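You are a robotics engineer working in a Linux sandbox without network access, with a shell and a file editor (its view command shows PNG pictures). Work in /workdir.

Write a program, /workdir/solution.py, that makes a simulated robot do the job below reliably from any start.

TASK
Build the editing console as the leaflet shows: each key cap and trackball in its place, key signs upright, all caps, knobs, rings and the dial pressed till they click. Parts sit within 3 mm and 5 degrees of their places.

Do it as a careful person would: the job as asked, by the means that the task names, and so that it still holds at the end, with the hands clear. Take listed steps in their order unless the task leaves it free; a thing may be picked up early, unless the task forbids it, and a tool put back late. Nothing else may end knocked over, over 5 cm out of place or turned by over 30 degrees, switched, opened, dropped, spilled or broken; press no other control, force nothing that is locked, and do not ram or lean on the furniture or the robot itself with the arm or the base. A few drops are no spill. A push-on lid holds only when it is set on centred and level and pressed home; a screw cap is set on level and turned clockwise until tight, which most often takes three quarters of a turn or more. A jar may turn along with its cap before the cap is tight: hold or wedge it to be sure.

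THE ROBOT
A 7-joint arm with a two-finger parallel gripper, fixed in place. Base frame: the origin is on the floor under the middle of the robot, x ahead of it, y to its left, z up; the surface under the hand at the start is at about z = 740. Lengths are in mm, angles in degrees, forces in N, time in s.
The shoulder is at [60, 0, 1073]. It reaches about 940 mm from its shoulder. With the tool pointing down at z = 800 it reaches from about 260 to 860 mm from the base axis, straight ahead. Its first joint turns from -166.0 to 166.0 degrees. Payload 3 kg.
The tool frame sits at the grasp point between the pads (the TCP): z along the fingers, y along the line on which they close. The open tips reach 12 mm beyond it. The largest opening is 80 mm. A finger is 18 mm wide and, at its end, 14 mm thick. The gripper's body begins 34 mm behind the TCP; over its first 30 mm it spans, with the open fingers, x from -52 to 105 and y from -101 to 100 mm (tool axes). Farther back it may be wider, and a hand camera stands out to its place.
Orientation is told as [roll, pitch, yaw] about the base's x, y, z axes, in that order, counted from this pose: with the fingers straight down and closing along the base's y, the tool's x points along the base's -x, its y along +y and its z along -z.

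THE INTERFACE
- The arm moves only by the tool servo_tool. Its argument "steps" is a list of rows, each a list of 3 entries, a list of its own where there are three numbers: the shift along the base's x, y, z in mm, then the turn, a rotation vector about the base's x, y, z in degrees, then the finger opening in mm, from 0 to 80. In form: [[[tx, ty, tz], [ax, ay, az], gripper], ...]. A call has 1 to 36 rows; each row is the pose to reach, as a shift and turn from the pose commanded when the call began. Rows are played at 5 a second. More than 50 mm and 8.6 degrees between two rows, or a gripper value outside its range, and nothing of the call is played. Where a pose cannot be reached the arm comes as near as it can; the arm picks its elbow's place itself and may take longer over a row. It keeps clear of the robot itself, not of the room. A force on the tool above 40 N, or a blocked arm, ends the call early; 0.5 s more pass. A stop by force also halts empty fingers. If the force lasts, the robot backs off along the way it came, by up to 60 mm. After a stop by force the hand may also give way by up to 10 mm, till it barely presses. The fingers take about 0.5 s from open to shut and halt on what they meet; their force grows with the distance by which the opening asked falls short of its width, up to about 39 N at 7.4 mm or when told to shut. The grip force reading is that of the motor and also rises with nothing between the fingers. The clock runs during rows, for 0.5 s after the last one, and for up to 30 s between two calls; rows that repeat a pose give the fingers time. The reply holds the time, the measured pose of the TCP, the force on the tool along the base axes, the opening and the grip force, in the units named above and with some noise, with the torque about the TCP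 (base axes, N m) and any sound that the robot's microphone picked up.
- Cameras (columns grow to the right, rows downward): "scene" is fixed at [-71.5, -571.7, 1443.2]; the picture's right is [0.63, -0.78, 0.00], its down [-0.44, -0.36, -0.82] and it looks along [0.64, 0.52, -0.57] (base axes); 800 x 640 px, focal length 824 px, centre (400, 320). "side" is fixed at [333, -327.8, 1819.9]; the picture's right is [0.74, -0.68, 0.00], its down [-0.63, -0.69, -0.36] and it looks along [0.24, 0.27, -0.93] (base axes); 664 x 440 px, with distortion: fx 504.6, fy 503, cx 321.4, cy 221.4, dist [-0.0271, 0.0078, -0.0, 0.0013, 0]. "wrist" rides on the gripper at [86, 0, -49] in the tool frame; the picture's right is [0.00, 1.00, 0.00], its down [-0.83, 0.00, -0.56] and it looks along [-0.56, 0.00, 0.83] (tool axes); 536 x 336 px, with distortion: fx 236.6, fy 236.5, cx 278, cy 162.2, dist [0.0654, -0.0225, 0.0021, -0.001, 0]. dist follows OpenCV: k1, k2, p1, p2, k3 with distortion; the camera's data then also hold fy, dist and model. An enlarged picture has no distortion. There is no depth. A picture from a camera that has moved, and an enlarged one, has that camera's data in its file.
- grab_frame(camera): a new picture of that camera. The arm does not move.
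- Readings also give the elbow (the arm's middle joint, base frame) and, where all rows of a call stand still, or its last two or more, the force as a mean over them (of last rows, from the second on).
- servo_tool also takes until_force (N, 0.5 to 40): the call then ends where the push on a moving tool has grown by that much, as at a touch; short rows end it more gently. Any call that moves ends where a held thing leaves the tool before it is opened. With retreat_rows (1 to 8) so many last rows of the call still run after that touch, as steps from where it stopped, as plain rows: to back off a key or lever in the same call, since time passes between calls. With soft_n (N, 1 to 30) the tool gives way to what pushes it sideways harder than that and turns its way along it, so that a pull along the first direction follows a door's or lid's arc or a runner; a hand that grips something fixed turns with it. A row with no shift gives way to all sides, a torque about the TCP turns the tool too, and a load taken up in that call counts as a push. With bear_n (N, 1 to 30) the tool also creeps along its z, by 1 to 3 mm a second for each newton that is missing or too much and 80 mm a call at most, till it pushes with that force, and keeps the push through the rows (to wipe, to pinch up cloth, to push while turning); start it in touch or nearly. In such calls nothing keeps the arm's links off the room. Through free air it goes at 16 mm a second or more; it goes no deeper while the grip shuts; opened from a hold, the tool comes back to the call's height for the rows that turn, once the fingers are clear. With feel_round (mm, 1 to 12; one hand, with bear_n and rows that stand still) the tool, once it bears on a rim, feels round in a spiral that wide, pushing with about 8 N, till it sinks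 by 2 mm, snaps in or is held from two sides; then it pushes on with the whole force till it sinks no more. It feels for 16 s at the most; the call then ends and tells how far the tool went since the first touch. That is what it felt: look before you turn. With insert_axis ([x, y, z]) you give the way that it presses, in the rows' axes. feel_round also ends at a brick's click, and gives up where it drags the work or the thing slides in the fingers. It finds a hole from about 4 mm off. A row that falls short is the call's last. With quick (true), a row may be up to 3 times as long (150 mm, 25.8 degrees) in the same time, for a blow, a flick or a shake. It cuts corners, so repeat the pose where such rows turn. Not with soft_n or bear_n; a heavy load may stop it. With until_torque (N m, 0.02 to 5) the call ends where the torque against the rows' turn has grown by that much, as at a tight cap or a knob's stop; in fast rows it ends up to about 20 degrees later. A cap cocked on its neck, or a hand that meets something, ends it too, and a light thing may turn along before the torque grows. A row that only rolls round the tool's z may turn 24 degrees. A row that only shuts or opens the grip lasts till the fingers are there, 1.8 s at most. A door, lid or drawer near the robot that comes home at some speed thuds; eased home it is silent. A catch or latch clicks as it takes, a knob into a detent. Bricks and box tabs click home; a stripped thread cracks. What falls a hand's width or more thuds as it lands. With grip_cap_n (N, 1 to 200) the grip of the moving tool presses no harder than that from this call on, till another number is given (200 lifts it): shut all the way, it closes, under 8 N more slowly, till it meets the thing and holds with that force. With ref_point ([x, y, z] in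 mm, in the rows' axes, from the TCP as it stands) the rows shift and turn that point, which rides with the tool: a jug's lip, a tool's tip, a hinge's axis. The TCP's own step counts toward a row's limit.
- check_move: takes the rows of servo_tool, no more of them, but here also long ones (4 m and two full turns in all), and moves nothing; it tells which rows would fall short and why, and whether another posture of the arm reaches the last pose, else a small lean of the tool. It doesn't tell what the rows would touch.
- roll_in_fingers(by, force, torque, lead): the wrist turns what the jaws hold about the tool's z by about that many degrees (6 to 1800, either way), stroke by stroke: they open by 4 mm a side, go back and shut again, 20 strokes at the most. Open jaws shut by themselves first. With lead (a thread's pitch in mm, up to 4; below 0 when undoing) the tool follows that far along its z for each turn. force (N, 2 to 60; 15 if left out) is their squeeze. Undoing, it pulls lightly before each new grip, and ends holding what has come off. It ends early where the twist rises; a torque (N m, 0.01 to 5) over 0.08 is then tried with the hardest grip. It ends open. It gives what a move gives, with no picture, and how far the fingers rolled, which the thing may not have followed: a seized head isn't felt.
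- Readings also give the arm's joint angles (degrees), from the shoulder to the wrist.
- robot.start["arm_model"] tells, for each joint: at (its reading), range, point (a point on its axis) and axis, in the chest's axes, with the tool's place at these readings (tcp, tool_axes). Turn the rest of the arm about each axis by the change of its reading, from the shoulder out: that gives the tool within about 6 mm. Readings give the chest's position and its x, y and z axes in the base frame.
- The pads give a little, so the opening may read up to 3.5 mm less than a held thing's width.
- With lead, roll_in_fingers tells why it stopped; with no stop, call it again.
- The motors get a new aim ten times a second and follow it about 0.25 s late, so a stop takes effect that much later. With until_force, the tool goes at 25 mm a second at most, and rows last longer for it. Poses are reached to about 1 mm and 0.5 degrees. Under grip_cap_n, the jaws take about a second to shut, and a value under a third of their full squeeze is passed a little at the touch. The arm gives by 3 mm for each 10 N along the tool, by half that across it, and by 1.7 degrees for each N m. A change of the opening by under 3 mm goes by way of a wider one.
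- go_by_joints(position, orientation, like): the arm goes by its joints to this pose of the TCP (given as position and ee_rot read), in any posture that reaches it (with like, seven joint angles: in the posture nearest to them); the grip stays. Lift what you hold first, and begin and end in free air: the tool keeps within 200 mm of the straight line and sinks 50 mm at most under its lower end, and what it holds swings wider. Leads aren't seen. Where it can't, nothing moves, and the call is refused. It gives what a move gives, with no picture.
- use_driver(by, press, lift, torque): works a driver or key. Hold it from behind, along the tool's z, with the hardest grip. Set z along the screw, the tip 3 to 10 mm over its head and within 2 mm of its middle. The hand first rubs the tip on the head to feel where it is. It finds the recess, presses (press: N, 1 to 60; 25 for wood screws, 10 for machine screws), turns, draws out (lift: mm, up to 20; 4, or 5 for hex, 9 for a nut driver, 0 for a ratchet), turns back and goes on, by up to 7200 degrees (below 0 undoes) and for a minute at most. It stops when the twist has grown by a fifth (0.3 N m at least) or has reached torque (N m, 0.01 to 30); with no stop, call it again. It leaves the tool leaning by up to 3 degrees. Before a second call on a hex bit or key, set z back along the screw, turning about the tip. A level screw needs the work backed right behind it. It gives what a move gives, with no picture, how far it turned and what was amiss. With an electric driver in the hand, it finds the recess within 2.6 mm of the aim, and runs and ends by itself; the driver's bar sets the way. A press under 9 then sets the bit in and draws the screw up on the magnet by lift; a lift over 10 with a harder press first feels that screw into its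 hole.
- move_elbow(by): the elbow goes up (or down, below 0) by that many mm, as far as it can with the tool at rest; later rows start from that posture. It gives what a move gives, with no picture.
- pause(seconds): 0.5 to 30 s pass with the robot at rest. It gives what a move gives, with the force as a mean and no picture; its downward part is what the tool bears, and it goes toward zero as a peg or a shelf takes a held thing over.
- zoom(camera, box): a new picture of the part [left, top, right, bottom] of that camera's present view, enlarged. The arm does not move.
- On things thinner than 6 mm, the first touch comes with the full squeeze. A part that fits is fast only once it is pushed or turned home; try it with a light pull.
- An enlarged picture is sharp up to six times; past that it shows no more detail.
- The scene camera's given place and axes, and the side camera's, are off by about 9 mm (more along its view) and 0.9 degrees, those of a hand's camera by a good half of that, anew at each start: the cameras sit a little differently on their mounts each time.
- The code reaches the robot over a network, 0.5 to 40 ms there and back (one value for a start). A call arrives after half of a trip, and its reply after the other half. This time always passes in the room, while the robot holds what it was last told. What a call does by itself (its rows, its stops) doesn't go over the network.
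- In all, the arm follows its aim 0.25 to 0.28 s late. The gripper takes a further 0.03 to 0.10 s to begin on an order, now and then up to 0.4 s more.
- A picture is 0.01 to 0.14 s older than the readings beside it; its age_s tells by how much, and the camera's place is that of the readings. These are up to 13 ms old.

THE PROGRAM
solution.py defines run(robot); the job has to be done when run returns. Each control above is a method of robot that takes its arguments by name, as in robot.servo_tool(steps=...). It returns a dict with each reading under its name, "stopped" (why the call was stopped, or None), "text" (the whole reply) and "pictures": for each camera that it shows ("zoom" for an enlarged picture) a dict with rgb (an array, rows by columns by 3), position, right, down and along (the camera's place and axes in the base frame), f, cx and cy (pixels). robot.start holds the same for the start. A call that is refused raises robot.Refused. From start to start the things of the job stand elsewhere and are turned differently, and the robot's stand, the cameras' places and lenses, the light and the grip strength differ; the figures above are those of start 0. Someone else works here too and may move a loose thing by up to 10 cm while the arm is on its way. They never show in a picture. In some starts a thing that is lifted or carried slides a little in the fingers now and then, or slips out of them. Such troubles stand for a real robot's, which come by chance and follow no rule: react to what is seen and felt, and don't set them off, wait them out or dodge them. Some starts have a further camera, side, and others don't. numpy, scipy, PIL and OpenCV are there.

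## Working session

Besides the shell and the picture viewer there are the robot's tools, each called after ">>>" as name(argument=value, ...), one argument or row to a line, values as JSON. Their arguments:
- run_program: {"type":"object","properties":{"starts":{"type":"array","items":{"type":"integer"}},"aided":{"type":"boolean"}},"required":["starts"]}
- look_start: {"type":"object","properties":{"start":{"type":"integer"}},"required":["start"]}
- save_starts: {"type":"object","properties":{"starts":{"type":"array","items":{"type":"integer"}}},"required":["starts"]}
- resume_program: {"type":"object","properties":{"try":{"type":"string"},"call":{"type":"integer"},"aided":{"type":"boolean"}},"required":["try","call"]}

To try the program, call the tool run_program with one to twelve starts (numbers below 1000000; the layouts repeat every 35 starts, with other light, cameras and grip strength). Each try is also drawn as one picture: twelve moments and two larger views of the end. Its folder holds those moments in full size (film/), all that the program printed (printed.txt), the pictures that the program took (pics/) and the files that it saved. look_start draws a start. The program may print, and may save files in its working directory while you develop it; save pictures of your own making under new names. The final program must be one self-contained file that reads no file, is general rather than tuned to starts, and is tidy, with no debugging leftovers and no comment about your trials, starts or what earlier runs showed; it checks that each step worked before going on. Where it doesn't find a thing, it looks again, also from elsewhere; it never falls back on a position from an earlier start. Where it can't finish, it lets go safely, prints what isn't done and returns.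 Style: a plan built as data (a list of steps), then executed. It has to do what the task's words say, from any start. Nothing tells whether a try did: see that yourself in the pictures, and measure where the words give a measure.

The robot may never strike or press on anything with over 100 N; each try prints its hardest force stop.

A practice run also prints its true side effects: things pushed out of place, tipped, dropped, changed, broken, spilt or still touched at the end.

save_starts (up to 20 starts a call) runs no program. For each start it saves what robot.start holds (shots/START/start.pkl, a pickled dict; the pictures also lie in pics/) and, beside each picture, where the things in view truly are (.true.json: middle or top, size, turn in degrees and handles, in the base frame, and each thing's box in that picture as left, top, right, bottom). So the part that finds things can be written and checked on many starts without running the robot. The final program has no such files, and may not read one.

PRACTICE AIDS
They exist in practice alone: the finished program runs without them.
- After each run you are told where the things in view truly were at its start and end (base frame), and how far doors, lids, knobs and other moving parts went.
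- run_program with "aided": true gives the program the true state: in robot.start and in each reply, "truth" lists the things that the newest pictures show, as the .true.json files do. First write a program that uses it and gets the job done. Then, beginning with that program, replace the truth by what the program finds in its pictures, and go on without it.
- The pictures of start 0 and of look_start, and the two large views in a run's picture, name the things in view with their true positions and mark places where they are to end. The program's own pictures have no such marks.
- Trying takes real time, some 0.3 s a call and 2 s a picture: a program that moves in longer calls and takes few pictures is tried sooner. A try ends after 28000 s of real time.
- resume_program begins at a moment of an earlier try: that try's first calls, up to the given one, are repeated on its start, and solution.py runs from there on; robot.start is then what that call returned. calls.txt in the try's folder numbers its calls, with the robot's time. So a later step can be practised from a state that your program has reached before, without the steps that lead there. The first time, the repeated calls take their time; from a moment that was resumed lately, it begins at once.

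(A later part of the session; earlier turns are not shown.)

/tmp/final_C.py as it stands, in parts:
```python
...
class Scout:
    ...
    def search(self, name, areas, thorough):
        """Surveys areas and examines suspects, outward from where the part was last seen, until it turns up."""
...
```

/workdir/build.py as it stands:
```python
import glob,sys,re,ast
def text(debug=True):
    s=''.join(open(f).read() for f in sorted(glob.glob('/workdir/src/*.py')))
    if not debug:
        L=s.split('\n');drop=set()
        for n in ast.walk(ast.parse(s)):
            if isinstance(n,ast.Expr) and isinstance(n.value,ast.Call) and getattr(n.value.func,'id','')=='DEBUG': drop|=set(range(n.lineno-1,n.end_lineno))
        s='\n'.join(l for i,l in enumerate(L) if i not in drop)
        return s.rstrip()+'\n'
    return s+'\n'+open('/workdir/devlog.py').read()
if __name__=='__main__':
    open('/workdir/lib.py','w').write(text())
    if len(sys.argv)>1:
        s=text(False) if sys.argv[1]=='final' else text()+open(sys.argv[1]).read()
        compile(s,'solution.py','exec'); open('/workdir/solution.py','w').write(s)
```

View /workdir/v/k.png

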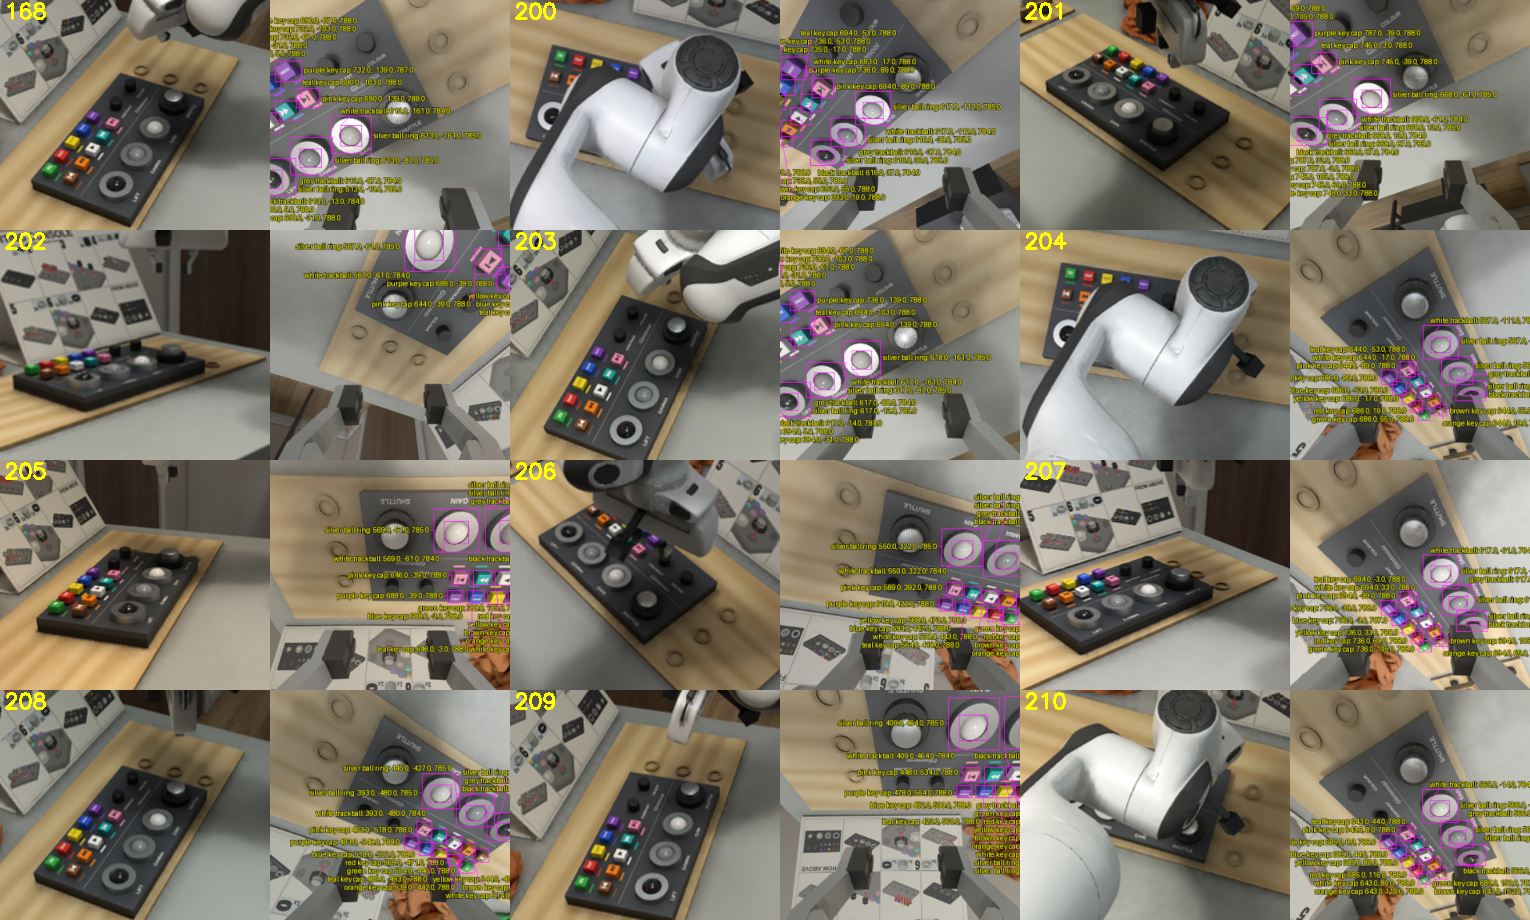

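```bash
cd /workdir && awk '{print $4,$5,$6,$7,$8}' runs/041_start205/calls.txt | sort | uniq -c; awk '{print $4,$5,$6,$7,$8}' runs/041_start209/calls.txt | sort | uniq -c; cat t_job.py; cat devlog.py; cat ev.sh; cat fe.sh
```

```text
      8 check_move    
      9 move_elbow    
    398 servo_tool    
    171 zoom    
     28 check_move    
     13 move_elbow    
    393 servo_tool    
    186 zoom    
_run=run
def run(robot):
    robot=Tap(robot); _fc=find_console
    def fc(arm,cam): _fc(arm,cam); KEPT.append((0,'frame',(arm.frame,cam.mount,arm.base_shoulder),[])); EXTRA(arm,cam)
    _run.__globals__['find_console']=fc
    try: _run(robot)
    finally:
        print('; '.join(l.replace('TROUBLE the ','')[:48] for l in LOG if 'TROUBLE' in l)[:300], *[f'{k}={n}' for k in ('AGAIN','FELT','PRESSED HOME',"'pop",'thud','leant','UNTWIST','move_elbow',' at its end') if (n:=sum(k in l for l in LOG))]); robot.done()
def EXTRA(arm,cam): pass
import pickle, time
np.set_printoptions(suppress=True, precision=2, linewidth=200)
LOG = []
ECHO = [False]
NCALL = [0]
def DEBUG(*a):
    s = f"[{NCALL[0]}] " + " ".join(f"{x:.2f}" if isinstance(x, (float, np.floating)) else str(x) for x in a)
    LOG.append(s)
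    if ECHO[0]: print(s)
class Tap:
    STD = ('stopped', 'text', 't', 'position', 'ee_rot', 'wrist_force', 'ft_torque', 'grip_width', 'grasp_force', 'joint angles', 'elbow', "joints allow a turn about the tool's z of", 'chest position', 'chest axes', 'truth', 'pictures')
    def __init__(s, robot): s.r = robot; s.start = robot.start; s.Refused = robot.Refused; s.t0 = time.time()
    def __getattr__(s, n):
        f = getattr(s.r, n)
        def g(**k):
            r = f(**k); NCALL[0] += 1
            if 'position' in r:
                DEBUG('   >', n, len(k.get('steps', [])), np.round(k['steps'][-1][0], 1) if 'steps' in k else '', {a: b for a, b in k.items() if a != 'steps'} or '', 't', r['t'], r['position'], r['ee_rot'], 'F', r['wrist_force'], 'w', r['grip_width'], r['grasp_force'], 'q', r['joint angles'], r['stopped'] or '', {a: b for a, b in r.items() if a not in s.STD and not a.startswith('stop')} or '')
            elif n == 'check_move': DEBUG('   > check', r['text'][:300])
            return r
        return g
    def done(s):
        open('log.txt', 'w').write('\n'.join(LOG) + '\n'); pickle.dump(KEPT, open('kept.pkl', 'wb')); print('real', round(time.time() - s.t0), 'cpu', round(time.process_time()))
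KEPT = []
def pack(v): return dict(rgb=v.rgb.astype(np.uint8),f=v.focal[0],fy=v.focal[1],cx=v.centre[0]+.5,cy=v.centre[1]+.5,dist=v.dist,pose=v.pose,screens=v.screens[:2])
def KEEP(kind, what, views):
    if isinstance(what, Thing): what = (PART_SHAPES.index(what.shape), what.pose, what.name)
    for v in views:
        if not hasattr(v, 'packed') or v.packed['pose'] is not v.pose: v.packed = pack(v)
    KEPT.append((NCALL[0], kind, what, [v.packed for v in views])); return f'#{len(KEPT) - 1}'
def SAY(t):
    if t is None: return 'None'
    best = min(t.misfits, key=t.misfits.get) if t.misfits else ''
    return f"<{t.name or best + '?'} {t.place.round(1)} tilt {angle_between(t.pose[:3, 2], UP):.0f} yaw {heading(t.pose[:, 0]):.0f} s={t.support:.2f} c={t.misfits.get(t.name or best, 0):.1f}>"
#!/bin/bash
# ev.sh run from to : event lines
grep -v '   >' runs/$1/log.txt | grep -v 'calibration\|kept\|holes\|sign ' | sed -e 's/np.float64//g; s/array//g' | awk -v a=$2 -v b=$3 '{n=substr($1,2)+0; if(n>=a&&n<=b)print}' | grep -v 'shapes \[[^,]*$' | cut -c1-150
grep -E "\] (${4:-DROP|is <|DONE|FAILED|aside|PRESSED|TROUBLE|touch|FELT|AGAIN})" runs/$1/log.txt | awk -v a=$2 -v b=$3 '{n=substr($1,2)+0; if(n>a&&n<b)print}' | sed -e 's/np.float64//g; s/ yaw [-0-9]*//g; s/ True [0-9] #/#/; s/is <//; s/  */ /g' | cut -c1-${5:-70}
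```

```bash
cd /workdir && python3 build.py t_job.py
```

```text
(no output)
```

>>> run_program(
  starts=[205,209,172,149,168,210],
)

```text
start 205: the program ran to its end; ended at 649 s after 490 calls; force stops 0; side effects: none; picture: runs/042_start205/film.png
truly, at the start (base frame, mm): black trackball middle [583.0, -237.0, 766.0], turned 76.0 degrees; grey trackball middle [660.0, -222.0, 766.0], turned 178.0 degrees; white trackball middle [450.0, -230.0, 757.0], turned 161.0 degrees; green key cap middle [737.0, -50.0, 755.0], turned 12.0 degrees; red key cap middle [496.0, 305.0, 752.0], turned 65.0 degrees; yellow key cap middle [781.0, 58.0, 755.0], turned -87.0 degrees; blue key cap middle [651.0, 218.0, 755.0], turned -167.0 degrees; purple key cap middle [723.0, 165.0, 755.0], turned -134.0 degrees; brown key cap middle [749.0, 118.0, 755.0], turned 117.0 degrees; orange key cap middle [800.0, -58.0, 753.0], turned -119.0 degrees; white key cap middle [691.0, 221.0, 755.0], turned -162.0 degrees; teal key cap middle [489.0, 245.0, 750.0], turned 72.0 degrees; pink key cap middle [543.0, 175.0, 755.0], turned 9.0 degrees; silver ball ring middle [622.0, -363.0, 756.0], turned 75.0 degrees; silver ball ring middle [401.0, -332.0, 747.0], turned 48.0 degrees; silver ball ring middle [710.0, -297.0, 756.0], turned -98.0 degrees
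truly, at the end (base frame, mm): black trackball middle [567.0, 87.0, 784.0], turned 76.0 degrees; grey trackball middle [567.0, 13.0, 784.0], turned 178.0 degrees; white trackball middle [567.0, -61.0, 784.0], turned 163.0 degrees; green key cap middle [686.0, 105.0, 788.0], turned -90.0 degrees; red key cap middle [686.0, 69.0, 788.0], turned -90.0 degrees; yellow key cap middle [686.0, 33.0, 788.0], turned -89.0 degrees; blue key cap middle [686.0, -3.0, 788.0], turned -90.0 degrees; purple key cap middle [686.0, -39.0, 788.0], turned -90.0 degrees; brown key cap middle [644.0, 105.0, 788.0], turned -90.0 degrees; orange key cap middle [644.0, 69.0, 788.0], turned -90.0 degrees; white key cap middle [644.0, 33.0, 788.0], turned -90.0 degrees; teal key cap middle [644.0, -3.0, 788.0], turned -90.0 degrees; pink key cap middle [644.0, -39.0, 788.0], turned -90.0 degrees; silver ball ring middle [567.0, 13.0, 785.0], turned 111.0 degrees; silver ball ring middle [567.0, -61.0, 785.0], turned 48.0 degrees; silver ball ring middle [567.0, 87.0, 785.0], turned -98.0 degrees
The console is built.
 AGAIN=2 FELT=2 move_elbow=7
real 1145 cpu 88

start 209: the program ran to its end; ended at 711 s after 507 calls; force stops 0; side effects: none; picture: runs/042_start209/film.png
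truly, at the start (base frame, mm): black trackball middle [378.0, 326.0, 757.0], turned -46.0 degrees; grey trackball middle [766.0, 330.0, 757.0], turned -71.0 degrees; white trackball middle [465.0, 273.0, 757.0], turned 18.0 degrees; green key cap middle [445.0, 728.0, 755.0], turned -171.0 degrees; red key cap middle [151.0, 585.0, 746.0], turned 176.0 degrees; yellow key cap middle [304.0, 781.0, 755.0], turned 150.0 degrees; blue key cap middle [247.0, 642.0, 755.0], turned -105.0 degrees; purple key cap middle [278.0, 421.0, 746.0], turned 113.0 degrees; brown key cap middle [494.0, 631.0, 755.0], turned 74.0 degrees; orange key cap middle [263.0, 833.0, 755.0], turned 175.0 degrees; white key cap middle [270.0, 751.0, 755.0], turned 49.0 degrees; teal key cap middle [203.0, 474.0, 746.0], turned -76.0 degrees; pink key cap middle [82.0, 501.0, 746.0], turned -7.0 degrees; silver ball ring middle [649.0, 174.0, 747.0], turned 24.0 degrees; silver ball ring middle [617.0, 350.0, 756.0], turned 105.0 degrees; silver ball ring middle [678.0, 484.0, 756.0], turned -48.0 degrees
truly, at the end (base frame, mm): black trackball middle [303.0, 570.0, 784.0], turned -45.0 degrees; grey trackball middle [355.0, 517.0, 784.0], turned -73.0 degrees; white trackball middle [408.0, 465.0, 784.0], turned 18.0 degrees; green key cap middle [374.0, 667.0, 788.0], turned -44.0 degrees; red key cap middle [399.0, 641.0, 788.0], turned -45.0 degrees; yellow key cap middle [425.0, 616.0, 788.0], turned -45.0 degrees; blue key cap middle [450.0, 591.0, 788.0], turned -45.0 degrees; purple key cap middle [476.0, 565.0, 788.0], turned -45.0 degrees; brown key cap middle [344.0, 637.0, 788.0], turned -45.0 degrees; orange key cap middle [370.0, 612.0, 788.0], turned -45.0 degrees;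 white key cap middle [395.0, 586.0, 788.0], turned -45.0 degrees; teal key cap middle [421.0, 561.0, 788.0], turned -45.0 degrees; pink key cap middle [446.0, 535.0, 788.0], turned -45.0 degrees; silver ball ring middle [303.0, 570.0, 785.0], turned 24.0 degrees; silver ball ring middle [355.0, 517.0, 785.0], turned 105.0 degrees; silver ball ring middle [408.0, 465.0, 785.0], turned -32.0 degrees
The console is built.
 AGAIN=2 FELT=2 move_elbow=11
real 1138 cpu 102

start 172: the program ran to its end; ended at 636 s after 462 calls; force stops 0; side effects: none; picture: runs/042_start172/film.png
truly, at the start (base frame, mm): black trackball middle [455.0, -167.0, 757.0], turned 136.0 degrees; grey trackball middle [472.0, -77.0, 757.0], turned -78.0 degrees; white trackball middle [692.0, -251.0, 766.0], turned -131.0 degrees; green key cap middle [485.0, 311.0, 746.0], turned 49.0 degrees; red key cap middle [480.0, -19.0, 746.0], turned -86.0 degrees; yellow key cap middle [878.0, 326.0, 746.0], turned 65.0 degrees; blue key cap middle [487.0, 211.0, 746.0], turned 108.0 degrees; purple key cap middle [824.0, 137.0, 755.0], turned -14.0 degrees; brown key cap middle [806.0, 272.0, 755.0], turned -77.0 degrees; orange key cap middle [489.0, 161.0, 746.0], turned 97.0 degrees; white key cap middle [611.0, 281.0, 755.0], turned -80.0 degrees; teal key cap middle [763.0, 287.0, 755.0], turned 5.0 degrees; pink key cap middle [625.0, 187.0, 755.0], turned -8.0 degrees; silver ball ring middle [594.0, -395.0, 753.0], turned 91.0 degrees; silver ball ring middle [437.0, -344.0, 747.0], turned -8.0 degrees; silver ball ring middle [821.0, -349.0, 756.0], turned 15.0 degrees
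truly, at the end (base frame, mm): black trackball middle [617.0, 87.0, 784.0], turned 137.0 degrees; grey trackball middle [617.0, 13.0, 784.0], turned -76.0 degrees; white trackball middle [617.0, -61.0, 784.0], turned -130.0 degrees; green key cap middle [736.0, 105.0, 788.0], turned -90.0 degrees; red key cap middle [736.0, 69.0, 788.0], turned -88.0 degrees; yellow key cap middle [736.0, 33.0, 788.0], turned -89.0 degrees; blue key cap middle [736.0, -3.0, 788.0], turned -91.0 degrees; purple key cap middle [736.0, -39.0, 788.0], turned -90.0 degrees; brown key cap middle [694.0, 105.0, 788.0], turned -90.0 degrees; orange key cap middle [694.0, 69.0, 788.0], turned -90.0 degrees; white key cap middle [694.0, 33.0, 788.0], turned -90.0 degrees; teal key cap middle [694.0, -3.0, 788.0], turned -90.0 degrees; pink key cap middle [694.0, -39.0, 788.0], turned -90.0 degrees; silver ball ring middle [617.0, 13.0, 785.0], turned 91.0 degrees; silver ball ring middle [617.0, -61.0, 785.0], turned -38.0 degrees; silver ball ring middle [617.0, 87.0, 785.0], turned 14.0 degrees
The console is built.
 AGAIN=1 FELT=3 move_elbow=7
real 1134 cpu 89

start 149: the program ran to its end; ended at 734 s after 532 calls; force stops 0; side effects: none; picture: runs/042_start149/film.png
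truly, at the start (base frame, mm): black trackball middle [514.0, -469.0, 757.0], turned 108.0 degrees; grey trackball middle [447.0, -274.0, 757.0], turned 172.0 degrees; white trackball middle [679.0, -455.0, 757.0], turned 26.0 degrees; green key cap middle [472.0, 62.0, 746.0], turned 151.0 degrees; red key cap middle [734.0, 210.0, 755.0], turned 29.0 degrees; yellow key cap middle [427.0, 197.0, 746.0], turned -17.0 degrees; blue key cap middle [736.0, 147.0, 755.0], turned 116.0 degrees; purple key cap middle [778.0, -34.0, 755.0], turned -41.0 degrees; brown key cap middle [744.0, 21.0, 755.0], turned -61.0 degrees; orange key cap middle [741.0, 60.0, 755.0], turned -177.0 degrees; white key cap middle [416.0, 19.0, 746.0], turned 0.0 degrees; teal key cap middle [627.0, 127.0, 755.0], turned 125.0 degrees; pink key cap middle [550.0, 221.0, 755.0], turned -23.0 degrees; silver ball ring middle [757.0, -441.0, 754.0], turned 142.0 degrees; silver ball ring middle [535.0, -345.0, 756.0], turned 85.0 degrees; silver ball ring middle [403.0, -402.0, 747.0], turned 155.0 degrees
truly, at the end (base frame, mm): black trackball middle [559.0, 38.0, 784.0], turned 109.0 degrees; grey trackball middle [560.0, -36.0, 784.0], turned 175.0 degrees; white trackball middle [560.0, -110.0, 784.0], turned 81.0 degrees; green key cap middle [678.0, 57.0, 788.0], turned -90.0 degrees; red key cap middle [678.0, 21.0, 788.0], turned -90.0 degrees; yellow key cap middle [678.0, -15.0, 788.0], turned -90.0 degrees; blue key cap middle [679.0, -51.0, 788.0], turned -89.0 degrees; purple key cap middle [679.0, -87.0, 788.0], turned -89.0 degrees; brown key cap middle [636.0, 56.0, 788.0], turned -89.0 degrees; orange key cap middle [636.0, 20.0, 788.0], turned -90.0 degrees; white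 key cap middle [636.0, -16.0, 788.0], turned -89.0 degrees; teal key cap middle [637.0, -52.0, 788.0], turned -90.0 degrees; pink key cap middle [637.0, -88.0, 788.0], turned -90.0 degrees; silver ball ring middle [560.0, -110.0, 785.0], turned 77.0 degrees; silver ball ring middle [559.0, 38.0, 785.0], turned 82.0 degrees; silver ball ring middle [560.0, -36.0, 785.0], turned -170.0 degrees
The console is built.
 AGAIN=4 FELT=5 'pop=1 move_elbow=6
real 1401 cpu 104

start 168: the program ran to its end; ended at 636 s after 489 calls; force stops 0; side effects: none; picture: runs/042_start168/film.png
truly, at the start (base frame, mm): black trackball middle [481.0, -180.0, 757.0], turned -149.0 degrees; grey trackball middle [664.0, -505.0, 757.0], turned 180.0 degrees; white trackball middle [508.0, -291.0, 757.0], turned 62.0 degrees; green key cap middle [741.0, 165.0, 755.0], turned -10.0 degrees; red key cap middle [479.0, -85.0, 746.0], turned -81.0 degrees; yellow key cap middle [765.0, 87.0, 755.0], turned -80.0 degrees; blue key cap middle [490.0, 41.0, 746.0], turned 123.0 degrees; purple key cap middle [778.0, 203.0, 755.0], turned -50.0 degrees; brown key cap middle [496.0, 104.0, 746.0], turned -56.0 degrees; orange key cap middle [824.0, -203.0, 755.0], turned -45.0 degrees; white key cap middle [577.0, 151.0, 755.0], turned -51.0 degrees; teal key cap middle [802.0, -5.0, 755.0], turned 137.0 degrees; pink key cap middle [505.0, -8.0, 746.0], turned -15.0 degrees; silver ball ring middle [741.0, -494.0, 753.0], turned 99.0 degrees; silver ball ring middle [429.0, -312.0, 747.0], turned -159.0 degrees; silver ball ring middle [826.0, -383.0, 756.0], turned -162.0 degrees
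truly, at the end (base frame, mm): black trackball middle [616.0, -13.0, 784.0], turned -150.0 degrees; grey trackball middle [616.0, -87.0, 784.0], turned -180.0 degrees; white trackball middle [617.0, -161.0, 784.0], turned 69.0 degrees; green key cap middle [735.0, 6.0, 788.0], turned -90.0 degrees; red key cap middle [735.0, -30.0, 788.0], turned -90.0 degrees; yellow key cap middle [735.0, -66.0, 788.0], turned -89.0 degrees; blue key cap middle [735.0, -102.0, 788.0], turned -90.0 degrees; purple key cap middle [735.0, -138.0, 788.0], turned -90.0 degrees; brown key cap middle [693.0, 6.0, 788.0], turned -90.0 degrees; orange key cap middle [693.0, -30.0, 788.0], turned -90.0 degrees; white key cap middle [693.0, -66.0, 788.0], turned -90.0 degrees; teal key cap middle [693.0, -102.0, 788.0], turned -90.0 degrees; pink key cap middle [693.0, -138.0, 788.0], turned -90.0 degrees; silver ball ring middle [616.0, -161.0, 785.0], turned 84.0 degrees; silver ball ring middle [616.0, -13.0, 785.0], turned -161.0 degrees; silver ball ring middle [616.0, -87.0, 785.0], turned -177.0 degrees
The console is built.
 AGAIN=2 FELT=3 move_elbow=7
real 1148 cpu 95

start 210: the program ran to its end; ended at 742 s after 535 calls; force stops 0; side effects: none; picture: runs/042_start210/film.png
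truly, at the start (base frame, mm): black trackball middle [674.0, -368.0, 757.0], turned 80.0 degrees; grey trackball middle [439.0, -234.0, 757.0], turned 13.0 degrees; white trackball middle [672.0, -279.0, 766.0], turned -29.0 degrees; green key cap middle [605.0, 306.0, 755.0], turned 106.0 degrees; red key cap middle [414.0, 336.0, 746.0], turned 108.0 degrees; yellow key cap middle [667.0, 225.0, 755.0], turned 65.0 degrees; blue key cap middle [632.0, 352.0, 755.0], turned 99.0 degrees; purple key cap middle [541.0, 392.0, 750.0], turned -173.0 degrees; brown key cap middle [738.0, 190.0, 755.0], turned 82.0 degrees; orange key cap middle [758.0, 349.0, 755.0], turned 165.0 degrees; white key cap middle [420.0, 116.0, 746.0], turned 67.0 degrees; teal key cap middle [767.0, 97.0, 755.0], turned 152.0 degrees; pink key cap middle [610.0, 228.0, 755.0], turned -44.0 degrees; silver ball ring middle [591.0, -350.0, 753.0], turned 96.0 degrees; silver ball ring middle [747.0, -281.0, 756.0], turned 139.0 degrees; silver ball ring middle [770.0, -175.0, 756.0], turned -22.0 degrees
truly, at the end (base frame, mm): black trackball middle [566.0, 137.0, 784.0], turned 81.0 degrees; grey trackball middle [567.0, 63.0, 784.0], turned 14.0 degrees; white trackball middle [567.0, -10.0, 784.0], turned -29.0 degrees; green key cap middle [686.0, 156.0, 788.0], turned -90.0 degrees; red key cap middle [686.0, 120.0, 788.0], turned -90.0 degrees; yellow key cap middle [686.0, 84.0, 788.0], turned -90.0 degrees; blue key cap middle [686.0, 48.0, 788.0], turned -89.0 degrees; purple key cap middle [686.0, 12.0, 788.0], turned -90.0 degrees; brown key cap middle [644.0, 156.0, 788.0], turned -90.0 degrees; orange key cap middle [644.0, 120.0, 788.0], turned -90.0 degrees; white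 key cap middle [644.0, 84.0, 788.0], turned -89.0 degrees; teal key cap middle [644.0, 48.0, 788.0], turned -90.0 degrees; pink key cap middle [644.0, 12.0, 788.0], turned -90.0 degrees; silver ball ring middle [567.0, -11.0, 785.0], turned 95.0 degrees; silver ball ring middle [567.0, 137.0, 785.0], turned 139.0 degrees; silver ball ring middle [567.0, 63.0, 785.0], turned -67.0 degrees
The console is built.
 AGAIN=2 FELT=4 move_elbow=16
real 1305 cpu 100
```

```bash
cd /workdir && cp /tmp/final_C.py solution.py && cat pm.py; ls runs/041_start205/pics | head -8; python3 - <<E
for r in ('041_start205','041_start209'):
    L=[l.split() for l in open(f'runs/{r}/calls.txt')]
    out=[];t0=0;z=0
    for n,t,_,k in L:
        t=float(t)
        if k=='zoom': z+=1; out.append(f'Z{z}')
        elif k=='servo_tool': out.append(f'{t-t0:.1f}')
        else: out.append(k[0])
        t0=t
    print(r,' '.join(out))
E
```

```text
import cv2,numpy as np,glob,sys
run,a,b=sys.argv[1],int(sys.argv[2]),int(sys.argv[3])
fs=sorted(glob.glob(f'runs/{run}/pics/*_zoom.png'))
fs=[f for f in fs if a<=int(f.split('/')[-1][:3])<=b][:30]
ims=[]
for f in fs:
    im=cv2.imread(f); s=250/max(im.shape[:2]); im=cv2.resize(im,None,fx=s,fy=s,interpolation=cv2.INTER_AREA); o=np.zeros((160,250,3),np.uint8); im=im[:160,:250]; o[:im.shape[0],:im.shape[1]]=im
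    cv2.putText(o,f.split('/')[-1][:3],(4,14),0,.5,(0,255,255),1); ims.append(o)
while len(ims)%6: ims.append(ims[0]*0)
cv2.imwrite('v/k.png',np.vstack([np.hstack(ims[i:i+6]) for i in range(0,len(ims),6)]))
000_scene.json
000_scene.png
000_side.json
000_side.png
000_wrist.json
000_wrist.png
003_zoom.json
003_zoom.png
041_start205 9.2 Z1 7.0 Z2 1.5 Z3 2.5 Z4 2.6 Z5 1.6 Z6 1.9 Z7 1.6 Z8 2.8 Z9 2.8 Z10 4.8 Z11 2.1 Z12 5.3 Z13 1.9 Z14 2.6 Z15 1.9 m Z16 3.9 m Z17 2.0 Z18 7.3 Z19 2.0 Z20 9.4 Z21 2.1 Z22 8.0 Z23 2.1 Z24 6.9 Z25 2.0 Z26 6.4 Z27 2.0 Z28 7.8 Z29 1.9 Z30 2.0 0.9 1.0 Z31 2.0 0.9 3.8 Z32 1.3 1.7 2.1 1.9 1.1 1.3 1.1 Z33 3.1 Z34 2.2 Z35 1.7 Z36 3.1 0.9 0.9 Z37 2.3 0.8 1.3 1.2 1.2 Z38 1.8 Z39 c 2.9 1.0 Z40 2.0 0.9 c 2.1 1.5 2.2 1.2 1.2 1.2 Z41 1.6 m Z42 3.0 1.0 Z43 1.2 1.2 Z44 1.6 Z45 4.5 Z46 2.1 Z47 11.9 Z48 1.7 Z49 3.9 1.0 Z50 2.0 0.9 2.7 0.9 1.8 Z51 2.1 Z52 12.2 Z53 1.6 Z54 4.9 0.9 Z55 2.0 0.9 1.6 1.5 2.1 1.2 1.1 1.6 Z56 1.6 Z57 4.6 0.9 Z58 2.0 0.9 4.2 Z59 1.3 1.0 1.6 2.5 1.9 1.1 1.3 1.1 Z60 3.1 Z61 1.4 Z62 1.6 Z63 4.4 1.0 Z64 1.9 1.0 1.7 Z65 1.3 1.8 2.0 1.1 1.2 1.2 Z66 2.4 Z67 1.7 Z68 2.8 0.9 Z69 2.2 0.9 4.1 Z70 1.3 0.9 2.1 1.9 1.1 1.3 1.1 Z71 2.2 Z72 1.7 Z73 2.7 0.9 Z74 2.0 0.9 2.3 Z75 1.2 2.0 2.0 1.1 1.2 1.2 Z76 3.0 Z77 1.3 Z78 2.0 Z79 2.2 1.0 Z80 2.0 0.9 4.9 m Z81 1.2 2.0 1.9 1.2 1.2 1.1 Z82 1.7 Z83 1.8 Z84 c 1.5 0.9 Z85 1.9 0.9 c 2.7 1.5 2.2 1.2 1.1 c 2.1 Z86 1.6 Z87 3.0 1.0 Z88 2.0 0.9 3.3 Z89 1.2 0.9 2.0 1.9 1.1 1.3 1.1 Z90 1.5 Z91 1.6 Z92 2.6 1.0 0.9 Z93 1.9 1.0 2.9 Z94 1.3 2.2 1.9 1.1 1.3 1.1 Z95 1.8 Z96 1.8 Z97 c 2.3 m 0.9 Z98 2.0 0.9 c 5.4 m 1.5 2.2 1.2 1.1 c 1.9 Z99 1.7 Z100 2.9 1.0 0.9 Z101 2.0 0.9 2.4 Z102 1.2 1.0 1.9 2.0 1.1 1.2 1.2 Z103 1.8 Z104 1.7 Z105 1.9 0.9 Z106 2.0 0.9 3.8 Z107 1.3 1.9 1.9 1.2 1.2 1.1 Z108 1.8 Z109 3.0 Z110 2.0 1.0 Z111 1.9 1.0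 2.7 Z112 1.2 0.9 2.0 1.9 1.1 1.3 1.1 Z113 2.4 Z114 2.4 Z115 2.7 1.0 0.9 Z116 2.0 0.9 3.5 Z117 1.4 0.9 2.0 1.9 1.1 1.3 1.1 Z118 1.3 Z119 1.6 Z120 3.1 0.9 1.0 Z121 1.9 1.5 6.3 Z122 1.3 1.7 1.2 1.2 Z123 2.0 Z124 1.6 Z125 2.0 0.9 1.0 0.9 Z126 2.0 1.1 5.4 Z127 1.4 1.7 1.3 0.9 Z128 1.9 Z129 1.6 Z130 2.0 0.9 1.0 Z131 2.0 1.4 4.8 Z132 1.4 0.9 1.7 1.3 1.1 Z133 1.8 Z134 1.6 Z135 2.1 0.9 Z136 1.9 1.5 3.2 Z137 1.4 2.2 1.9 1.1 1.2 1.2 Z138 2.7 Z139 1.8 Z140 2.3 1.0 Z141 2.0 1.4 3.2 Z142 1.4 1.7 2.2 2.0 1.1 1.2 1.2 Z143 1.6 Z144 2.9 m Z145 1.7 m Z146 2.1 1.0 Z147 2.0 1.4 1.9 0.9 1.8 Z148 1.9 m Z149 9.0 Z150 2.0 Z151 13.4 Z152 2.7 Z153 5.2 Z154 1.9 Z155 20.2 Z156 2.4 Z157 2.2 1.0 Z158 2.0 1.4 3.2 Z159 1.4 1.7 4.4 1.9 1.1 1.3 1.1 Z160 1.7 Z161 1.6 Z162 1.8 Z163 2.9 0.9 Z164 2.7 1.4 2.4 Z165 1.4 0.9 1.8 2.0 1.1 1.2 1.2 Z166 1.8 Z167 1.6 Z168 3.6 0.9 1.0 Z169 1.9 1.5 2.5 Z170 1.3 1.0 1.9 2.0 1.1 1.2 1.0 Z171 1.3
041_start209 9.8 Z1 6.5 Z2 2.6 Z3 2.6 Z4 1.6 Z5 1.9 Z6 1.6 Z7 2.8 Z8 2.9 Z9 4.7 Z10 1.9 Z11 4.7 Z12 2.0 m Z13 4.0 m Z14 2.1 m Z15 4.4 Z16 2.8 Z17 7.6 Z18 2.0 Z19 9.6 Z20 2.1 Z21 7.2 Z22 2.0 Z23 6.7 Z24 2.1 Z25 7.5 Z26 1.9 Z27 6.7 Z28 c 2.0 Z29 c 2.2 0.9 1.0 Z30 2.0 1.0 c 4.4 m Z31 1.3 0.9 1.0 2.0 2.0 1.1 1.2 1.2 Z32 1.8 Z33 1.6 m Z34 4.2 1.0 0.9 Z35 2.0 0.9 5.0 2.1 m Z36 1.4 1.7 2.0 1.1 1.2 1.2 Z37 1.7 Z38 1.6 Z39 c 2.1 1.0 Z40 2.0 1.0 3.6 1.5 1.3 1.3 1.1 1.2 Z41 1.6 Z42 2.9 1.0 0.9 Z43 2.0 1.0 4.3 Z44 1.3 1.9 2.0 1.1 1.3 1.1 Z45 2.0 Z46 1.6 Z47 3.0 0.9 Z48 1.9 1.0 2.7 Z49 1.2 1.0 0.9 2.2 2.0 1.1 1.3 1.1 Z50 1.7 Z51 1.8 Z52 2.0 1.0 Z53 2.0 1.0 5.2 Z54 1.3 1.9 2.0 1.1 1.3 1.1 Z55 1.3 Z56 1.5 Z57 5.4 2.0 1.0 0.9 Z58 1.9 1.0 4.1 Z59 1.2 1.9 1.7 2.0 1.1 1.2 1.2 Z60 1.6 Z61 2.1 Z62 1.7 Z63 3.6 Z64 2.1 Z65 12.1 Z66 1.8 Z67 3.6 Z68 1.7 Z69 2.9 Z70 1.6 Z71 4.8 Z72 2.1 Z73 5.6 Z74 1.9 Z75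 14.4 Z76 2.0 Z77 6.9 Z78 2.2 Z79 10.4 Z80 2.0 Z81 4.3 Z82 2.1 Z83 c 3.0 Z84 c 2.0 m Z85 c 2.0 Z86 c 2.0 Z87 c 2.1 Z88 1.9 Z89 10.9 Z90 2.1 Z91 5.1 Z92 1.9 Z93 c 2.3 Z94 c 2.0 Z95 c 2.7 Z96 c 2.3 Z97 c 1.9 1.0 0.9 Z98 1.9 1.0 c 4.2 m 1.6 2.2 1.2 1.2 1.4 m Z99 1.6 Z100 5.1 2.8 0.9 1.0 Z101 2.0 0.9 4.4 Z102 1.3 0.9 1.0 2.0 2.0 1.1 1.3 1.1 Z103 1.5 Z104 1.8 Z105 c 2.3 1.0 0.9 0.9 Z106 2.0 0.9 3.6 m Z107 1.3 0.9 1.9 2.0 1.1 1.3 0.9 Z108 1.9 Z109 1.6 Z110 3.6 1.0 Z111 2.0 0.9 2.5 Z112 1.3 0.9 2.2 1.9 1.1 1.3 1.2 Z113 2.0 Z114 1.7 Z115 3.6 0.9 Z116 2.0 0.9 2.8 Z117 1.3 0.9 1.0 1.9 2.0 1.1 1.3 1.1 Z118 1.4 Z119 c 1.7 Z120 c 2.9 1.0 Z121 2.0 0.9 2.0 Z122 1.3 0.9 1.8 2.0 1.1 1.3 1.1 Z123 2.6 Z124 2.4 Z125 2.7 1.0 Z126 2.0 1.0 3.4 Z127 1.3 1.0 1.9 2.0 1.1 1.2 1.0 Z128 2.0 Z129 1.7 Z130 2.7 Z131 2.0 Z132 6.4 Z133 1.7 Z134 3.1 Z135 2.0 Z136 4.3 Z137 2.1 Z138 c 2.5 Z139 c 2.0 Z140 c 2.2 Z141 2.0 m Z142 11.2 m Z143 2.0 Z144 3.9 Z145 1.9 Z146 3.8 1.0 Z147 1.9 1.5 5.6 Z148 1.4 1.7 1.3 1.1 Z149 2.9 Z150 1.6 Z151 4.6 1.0 0.9 Z152 1.9 1.5 7.8 1.2 m Z153 1.3 1.8 1.2 1.2 Z154 1.9 Z155 1.7 Z156 2.1 1.0 Z157 2.0 0.9 5.0 Z158 1.4 1.7 1.2 1.2 Z159 2.4 Z160 1.7 Z161 2.2 1.0 Z162 1.9 1.5 4.0 Z163 1.5 1.0 0.9 1.9 1.7 1.9 1.2 1.2 1.2 Z164 c 1.7 Z165 c 2.0 Z166 1.8 Z167 2.4 1.0 Z168 2.0 1.5 2.8 Z169 1.4 1.0 0.9 2.0 2.0 1.1 1.3 1.1 Z170 2.9 Z171 c 1.9 Z172 c 3.3 1.0 1.7 1.0 Z173 2.0 1.4 2.6 Z174 1.3 2.0 3.4 1.9 1.2 1.2 1.2 Z175 1.7 Z176 1.8 Z177 1.8 Z178 2.4 1.0 Z179 2.0 1.0 2.3 Z180 1.4 0.9 1.0 1.9 1.9 1.1 0.8 1.2 Z181 2.2 Z182 c 2.3 Z183 c 3.8 1.0 Z184 2.0 1.4 c 2.8 Z185 1.4 1.8 2.0 1.1 1.2 1.0 Z186 1.4
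```

```bash
cd /workdir && python3 - <<E
import glob,re,collections
c=collections.Counter(); ex=collections.defaultdict(list)
for f in sorted(glob.glob('runs/0[2-4]*/log.txt')):
    if int(f[5:8])<25: continue
    L=open(f).read().split('\n')
    for i,l in enumerate(L):
        m=re.search(r" q \[[^\]]*\] ([^{]+)",l)
        if m and m.group(1).strip():
            k=re.sub(r'[\d.]+','#',m.group(1).strip())[:90]; c[k]+=1; ex[k].append((f,i))
for k,n in c.items(): print(n,k)
for k in c:
    if 'asked' not in k and 'left the' not in k:
        for f,i in ex[k][:10]:
            L=open(f).read().split('\n'); print(f)
            for l in L[i-2:i+1]: print('   ',re.sub(r" q \[[^\]]*\]","",l)[:260])
E
```

```text
957 stopped in row #: the force on the tool changed by as much as was asked; the commanded pos
140 stopped in row #: it sank and bears again, or is held from two sides; the commanded pose i
8 stopped in row #: the force on the tool passed its limit at # N (the readings are from aft
11 stopped in row #: the held thing left the tool; the commanded pose is now the measured one
runs/025_start11/log.txt
    [129]    > servo_tool 6 [ -0.1  -0.1 -17.5] {'until_force': 5.0} t 173.60 [355.2, 686.1, 799.6] [-0.1, 12.9, 135.2] F [-1.9, 0.9, 2.2] w 19.70 24.10 stopped in row 5: the force on the tool changed by as much as was asked; the commanded pose now lies on the row
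    [129] touch [0.22 0.77 9.04]
    [130]    > servo_tool 2 [0. 0. 0.] {'bear_n': 9.0, 'insert_axis': [0.0, 0.0, -1.0], 'feel_round': 4.0} t 186.40 [344.9, 694.6, 792.9] [-0.1, 12.5, 135.2] F [0.0, 0.4, 1.4] w 19.70 24.10 stopped in row 2: it sank and bears again, or is held from two sides; the 
runs/025_start11/log.txt
    [620]    > servo_tool 7 [  0.4   0.2 -18.5] {'until_force': 5.0} t 783.40 [285.7, 586.9, 797.0] [0.1, -0.5, 149.9] F [-0.2, -0.3, -0.7] w 52.60 23.90 stopped in row 6: the force on the tool changed by as much as was asked; the commanded pose now lies on the ro
    [620] touch [-0.4   0.55  3.85]
    [621]    > servo_tool 2 [0. 0. 0.] {'bear_n': 9.0, 'insert_axis': [0.0, 0.0, -1.0], 'feel_round': 4.0} t 785.20 [286.3, 586.5, 793.4] [-0.1, -0.7, 149.9] F [-0.4, 0.8, 0.0] w 52.60 24.00 stopped in row 2: it sank and bears again, or is held from two sides; the
runs/025_start11/log.txt
    [641]    > servo_tool 7 [  0.3  -0.6 -18.9] {'until_force': 5.0} t 813.30 [337.5, 534.4, 794.1] [0.1, 0.1, 119.9] F [0.9, 1.0, -0.8] w 54.90 23.50 stopped in row 6: the force on the tool changed by as much as was asked; the commanded pose now lies on the row's
    [641] touch [-0.92 -0.65  3.67]
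    [642]    > servo_tool 2 [0. 0. 0.] {'bear_n': 9.0, 'insert_axis': [0.0, 0.0, -1.0], 'feel_round': 4.0} t 815.10 [337.5, 535.7, 790.6] [0.1, 0.3, 120.1] F [-0.4, 0.4, 0.4] w 54.80 23.30 stopped in row 2: it sank and bears again, or is held from two sides; the c
runs/025_start11/log.txt
    [679]    > servo_tool 7 [  0.1   0.1 -18.1] {'until_force': 5.0} t 858.10 [397.0, 474.9, 795.0] [-0.1, -0.2, 75.0] F [-0.8, 0.5, 0.1] w 55.60 23.70 stopped in row 6: the force on the tool changed by as much as was asked; the commanded pose now lies on the row'
    [679] touch [0.38 0.   4.7 ]
    [680]    > servo_tool 2 [0. 0. 0.] {'bear_n': 9.0, 'insert_axis': [0.0, 0.0, -1.0], 'feel_round': 4.0} t 859.90 [396.4, 474.7, 790.5] [0.1, -0.3, 74.7] F [-0.5, -0.8, -1.0] w 55.50 24.10 stopped in row 2: it sank and bears again, or is held from two sides; the
runs/025_start11/log.txt
    [700]    > servo_tool 7 [ -0.3  -0.7 -18.5] {'until_force': 5.0} t 890.40 [399.2, 477.2, 815.1] [0.0, 0.1, 45.0] F [0.3, 0.1, 0.1] w 34.20 24.20 stopped in row 4: the force on the tool changed by as much as was asked; the commanded pose now lies on the row's l
    [700] touch [ 1.12 -0.53  9.9 ]
    [701]    > servo_tool 2 [0. 0. 0.] {'bear_n': 9.0, 'insert_axis': [0.0, 0.0, -1.0], 'feel_round': 4.0} t 895.10 [397.5, 476.6, 805.3] [-0.2, -0.3, 45.0] F [-0.4, 0.2, 0.5] w 34.30 24.00 stopped in row 2: it sank and bears again, or is held from two sides; the 
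runs/025_start31/log.txt
    [188]    > servo_tool 6 [ -0.2  -0.2 -17.7] {'until_force': 5.0} t 249.50 [489.8, 495.6, 799.3] [-0.1, -0.1, -135.1] F [0.5, -0.4, 1.4] w 19.10 43.10 stopped in row 6: the force on the tool changed by as much as was asked; the commanded pose now lies on the ro
    [188] touch [1.87 1.05 4.01]
    [189]    > servo_tool 2 [0. 0. 0.] {'bear_n': 9.0, 'insert_axis': [0.0, 0.0, -1.0], 'feel_round': 4.0} t 253.90 [488.8, 493.1, 794.2] [-0.5, 0.9, -135.2] F [-0.2, 0.2, 1.2] w 19.10 42.80 stopped in row 2: it sank and bears again, or is held from two sides; the
runs/025_start31/log.txt
    [534]    > servo_tool 6 [ -0.2  -0.4 -17.9] {'until_force': 5.0} t 690.40 [609.5, 263.2, 816.2] [-0.1, -0.1, -0.3] F [-0.7, 0.8, 1.2] w 34.30 42.90 stopped in row 4: the force on the tool changed by as much as was asked; the commanded pose now lies on the row'
    [534] touch [-0.53 -0.15  9.43]
    [535]    > servo_tool 2 [0. 0. 0.] {'bear_n': 9.0, 'insert_axis': [0.0, 0.0, -1.0], 'feel_round': 4.0} t 696.80 [608.9, 263.0, 808.6] [0.5, -0.8, 0.2] F [1.0, 0.1, 1.6] w 34.30 42.60 stopped in row 2: it sank and bears again, or is held from two sides; the com
runs/025_start36/log.txt
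    [512]    > servo_tool 6 [ -0.4  -0.  -16.5] {'until_force': 5.0} t 647.40 [567.1, -195.5, 814.7] [0.0, -0.2, 14.8] F [-1.0, -0.8, -0.2] w 34.20 35.40 stopped in row 4: the force on the tool changed by as much as was asked; the commanded pose now lies on the ro
    [512] touch [-0.26  0.34  9.51]
    [513]    > servo_tool 2 [0. 0. 0.] {'bear_n': 9.0, 'insert_axis': [0.0, 0.0, -1.0], 'feel_round': 4.0} t 653.80 [566.5, -196.4, 806.9] [0.0, -0.9, 15.1] F [-0.2, 0.8, 1.1] w 34.30 35.10 stopped in row 2: it sank and bears again, or is held from two sides; the 
runs/025_start44/log.txt
    [428]    > servo_tool 7 [ -0.5   0.1 -18.8] {'until_force': 5.0} t 530.80 [565.5, -37.6, 796.0] [0.2, 0.3, 60.1] F [-0.2, 0.8, 0.9] w 54.70 34.90 stopped in row 6: the force on the tool changed by as much as was asked; the commanded pose now lies on the row's 
    [428] touch [-0.87  0.4   4.1 ]
    [429]    > servo_tool 2 [0. 0. 0.] {'bear_n': 9.0, 'insert_axis': [0.0, 0.0, -1.0], 'feel_round': 4.0} t 533.00 [566.5, -37.7, 792.0] [-0.3, 0.3, 60.0] F [0.3, 0.3, 0.5] w 54.90 34.60 stopped in row 2: it sank and bears again, or is held from two sides; the co
runs/025_start44/log.txt
    [454]    > servo_tool 7 [ -0.7   0.1 -18.5] {'until_force': 5.0} t 567.80 [564.9, -108.6, 799.5] [0.2, -15.6, -44.9] F [-0.3, 0.6, -0.8] w 55.60 34.10 stopped in row 6: the force on the tool changed by as much as was asked; the commanded pose now lies on the r
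    [454] touch [0.22 0.01 6.27]
    [455]    > servo_tool 2 [0. 0. 0.] {'bear_n': 9.0, 'insert_axis': [0.0, 0.0, -1.0], 'feel_round': 4.0} t 571.70 [564.8, -109.0, 792.2] [-1.3, -15.3, -44.2] F [0.8, 0.3, 1.1] w 55.00 31.80 stopped in row 2: it sank and bears again, or is held from two sides; th
runs/025_start11/log.txt
    [427] sign ('teal cap', 'teal cap') [0.98 0.  ] [-0.15  0.  ]
    [428]    > servo_tool 7 [ -0.2  -0.1 -22.1] {'until_force': 5.0} t 552.20 [220.9, 484.0, 752.2] [-0.2, 0.0, -35.3] F [-1.0, -0.7, 0.7] w 28.60 0.00  
    [429]    > servo_tool 1 [0. 0. 0.]  t 552.90 [221.1, 482.7, 752.4] [0.1, -0.1, -35.2] F [-0.2, -1.3, 6.0] w 25.10 0.50 stopped in row 1: the force on the tool passed its limit at 40 N (the readings are from after the stop); the commanded pose is now the measur
runs/025_start36/log.txt
    [416]    > servo_tool 7 [  0.    0.1 -18.2] {'until_force': 5.0} t 525.50 [566.7, 34.6, 791.0] [0.0, -0.3, 45.0] F [-0.4, 1.8, -0.6] w 53.90 34.80 stopped in row 7: the force on the tool changed by as much as was asked; the commanded pose now lies on the row's
    [416] touch [-0.11 -0.17  0.  ]
    [417]    > servo_tool 7 [0. 0. 0.] {'bear_n': 15.0, 'insert_axis': [0.0, 0.0, -1.0]} t 527.20 [566.9, 34.7, 790.2] [0.0, -0.2, 45.1] F [-2.4, -0.1, 2.7] w 53.10 30.80 stopped in row 7: the force on the tool passed its limit at 40 N (the readings are from after
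runs/025_start45/log.txt
    [70] sees green cap [-0.26 -0.01  0.  ] 0.06 0.84 #12
    [70] sign ('green cap', 'green cap') [0.95 0.  ] [-0.16  0.  ]
    [71]    > servo_tool 7 [ -0.1  -0.5 -22.8] {'until_force': 5.0} t 106.00 [427.0, 188.7, 752.5] [0.2, -0.1, 10.3] F [0.8, 0.0, -0.2] w 29.10 0.10 stopped in row 7: the force on the tool passed its limit at 40 N (the readings are from after the stop); the comman
runs/026_start53/log.txt
    [302] aside [-165.  225.    0.] True (np.float64(6.000000001056275), 0.0, np.float64(0.0)) (array([-3.86, -4.6 ,  0.  ]), np.float64(139.99999999806988))
    [303]    > servo_tool 5 [ -0.7   0.5 -17.5] {'until_force': 4.0} t 396.20 [449.8, 345.0, 757.4] [0.0, 6.3, 139.8] F [-0.3, -1.1, 0.2] w 19.70 32.10  
    [304]    > servo_tool 7 [ 0.3  0.  -5.5] {'until_force': 3.0} t 398.20 [450.0, 346.0, 753.2] [0.0, 5.6, 140.3] F [-1.0, 0.1, -0.6] w 19.70 31.60 stopped in row 7: the force on the tool passed its limit at 40 N (the readings are from after the stop); the comman
runs/026_start60/log.txt
    [262]    > servo_tool 3 [0. 0. 0.] {'bear_n': 3.0, 'insert_axis': [0.0, 0.0, -1.0]} t 353.90 [694.2, -89.6, 794.2] [-0.4, 3.5, 90.4] F [0.1, -0.1, 2.4] w 19.60 37.40  {'mean force': [-2.32, -0.03, 5.11]}
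    [262] pressed True [ 0.04  3.25 -1.77]
    [263]    > servo_tool 1 [0. 0. 1.]  t 354.70 [693.9, -88.9, 793.9] [-0.2, 3.4, 90.4] F [-0.8, 0.5, -0.3] w 25.50 0.20 stopped in row 1: the force on the tool passed its limit at 40 N (the readings are from after the stop); the commanded pose is now the measure
runs/028_start68/log.txt
    [557]    > servo_tool 2 [ 1.2 -0.5 -0.3]  t 747.00 [393.2, -479.9, 815.0] [-0.3, -0.2, -74.9] F [0.1, 0.1, -0.5] w 43.10 0.00  
    [558] sees black ball [-0.18 -0.13  0.  ] 0.00 0.57 #133
    [559]    > servo_tool 7 [ -0.1   0.  -23.3] {'until_force': 5.0} t 749.10 [394.4, -479.7, 793.3] [-0.3, -0.1, -74.9] F [0.2, 0.1, -0.6] w 43.10 0.00 stopped in row 7: the force on the tool passed its limit at 40 N (the readings are from after the stop); the co
runs/034_start79/log.txt
    [577]    > servo_tool 7 [ -0.2   0.2 -22. ] {'until_force': 5.0} t 967.90 [552.7, -30.7, 795.4] [0.1, -36.0, -27.5] F [0.0, 0.8, 1.7] w 31.60 0.30  
    [578]    > servo_tool 1 [0. 0. 0.]  t 968.90 [552.6, -30.8, 796.0] [0.1, -36.0, -27.5] F [-0.9, 0.8, 2.3] w 0.10 26.50  {'mean force': [-1.1, 0.63, 2.19]}
    [579]    > servo_tool 1 [0. 0. 0.]  t 969.60 [552.6, -30.0, 796.2] [0.1, -36.0, -27.4] F [0.2, 0.1, 0.3] w 11.70 0.10 stopped in row 1: the force on the tool passed its limit at 40 N (the readings are from after the stop); the commanded pose is now the measure
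runs/034_start80/log.txt
    [597]    > servo_tool 7 [  0.2   0.6 -18. ] {'until_force': 5.0} t 933.70 [613.6, 86.2, 807.2] [0.0, -0.3, 0.4] F [-1.0, -0.3, 2.4] w 53.80 30.80 stopped in row 2: the force on the tool changed by as much as was asked; the commanded pose now lies on the row's 
    [597] touch [-0.22 -0.58 14.85]
    [598]    > servo_tool 2 [0. 0. 0.] {'bear_n': 9.0, 'insert_axis': [0.0, 0.0, -1.0], 'feel_round': 4.0} t 946.70 [610.0, 85.6, 807.6] [0.2, -0.6, 0.1] F [-0.2, -0.4, -0.2] w 52.60 27.50 stopped in row 2: the force on the tool passed its limit at 40 N (the readi
```

```bash
cd /workdir && md5sum solution.py /tmp/final_C.py
```

```text
651c3e220c1398c2ca138ca762dafeeb  solution.py
651c3e220c1398c2ca138ca762dafeeb  /tmp/final_C.py
```

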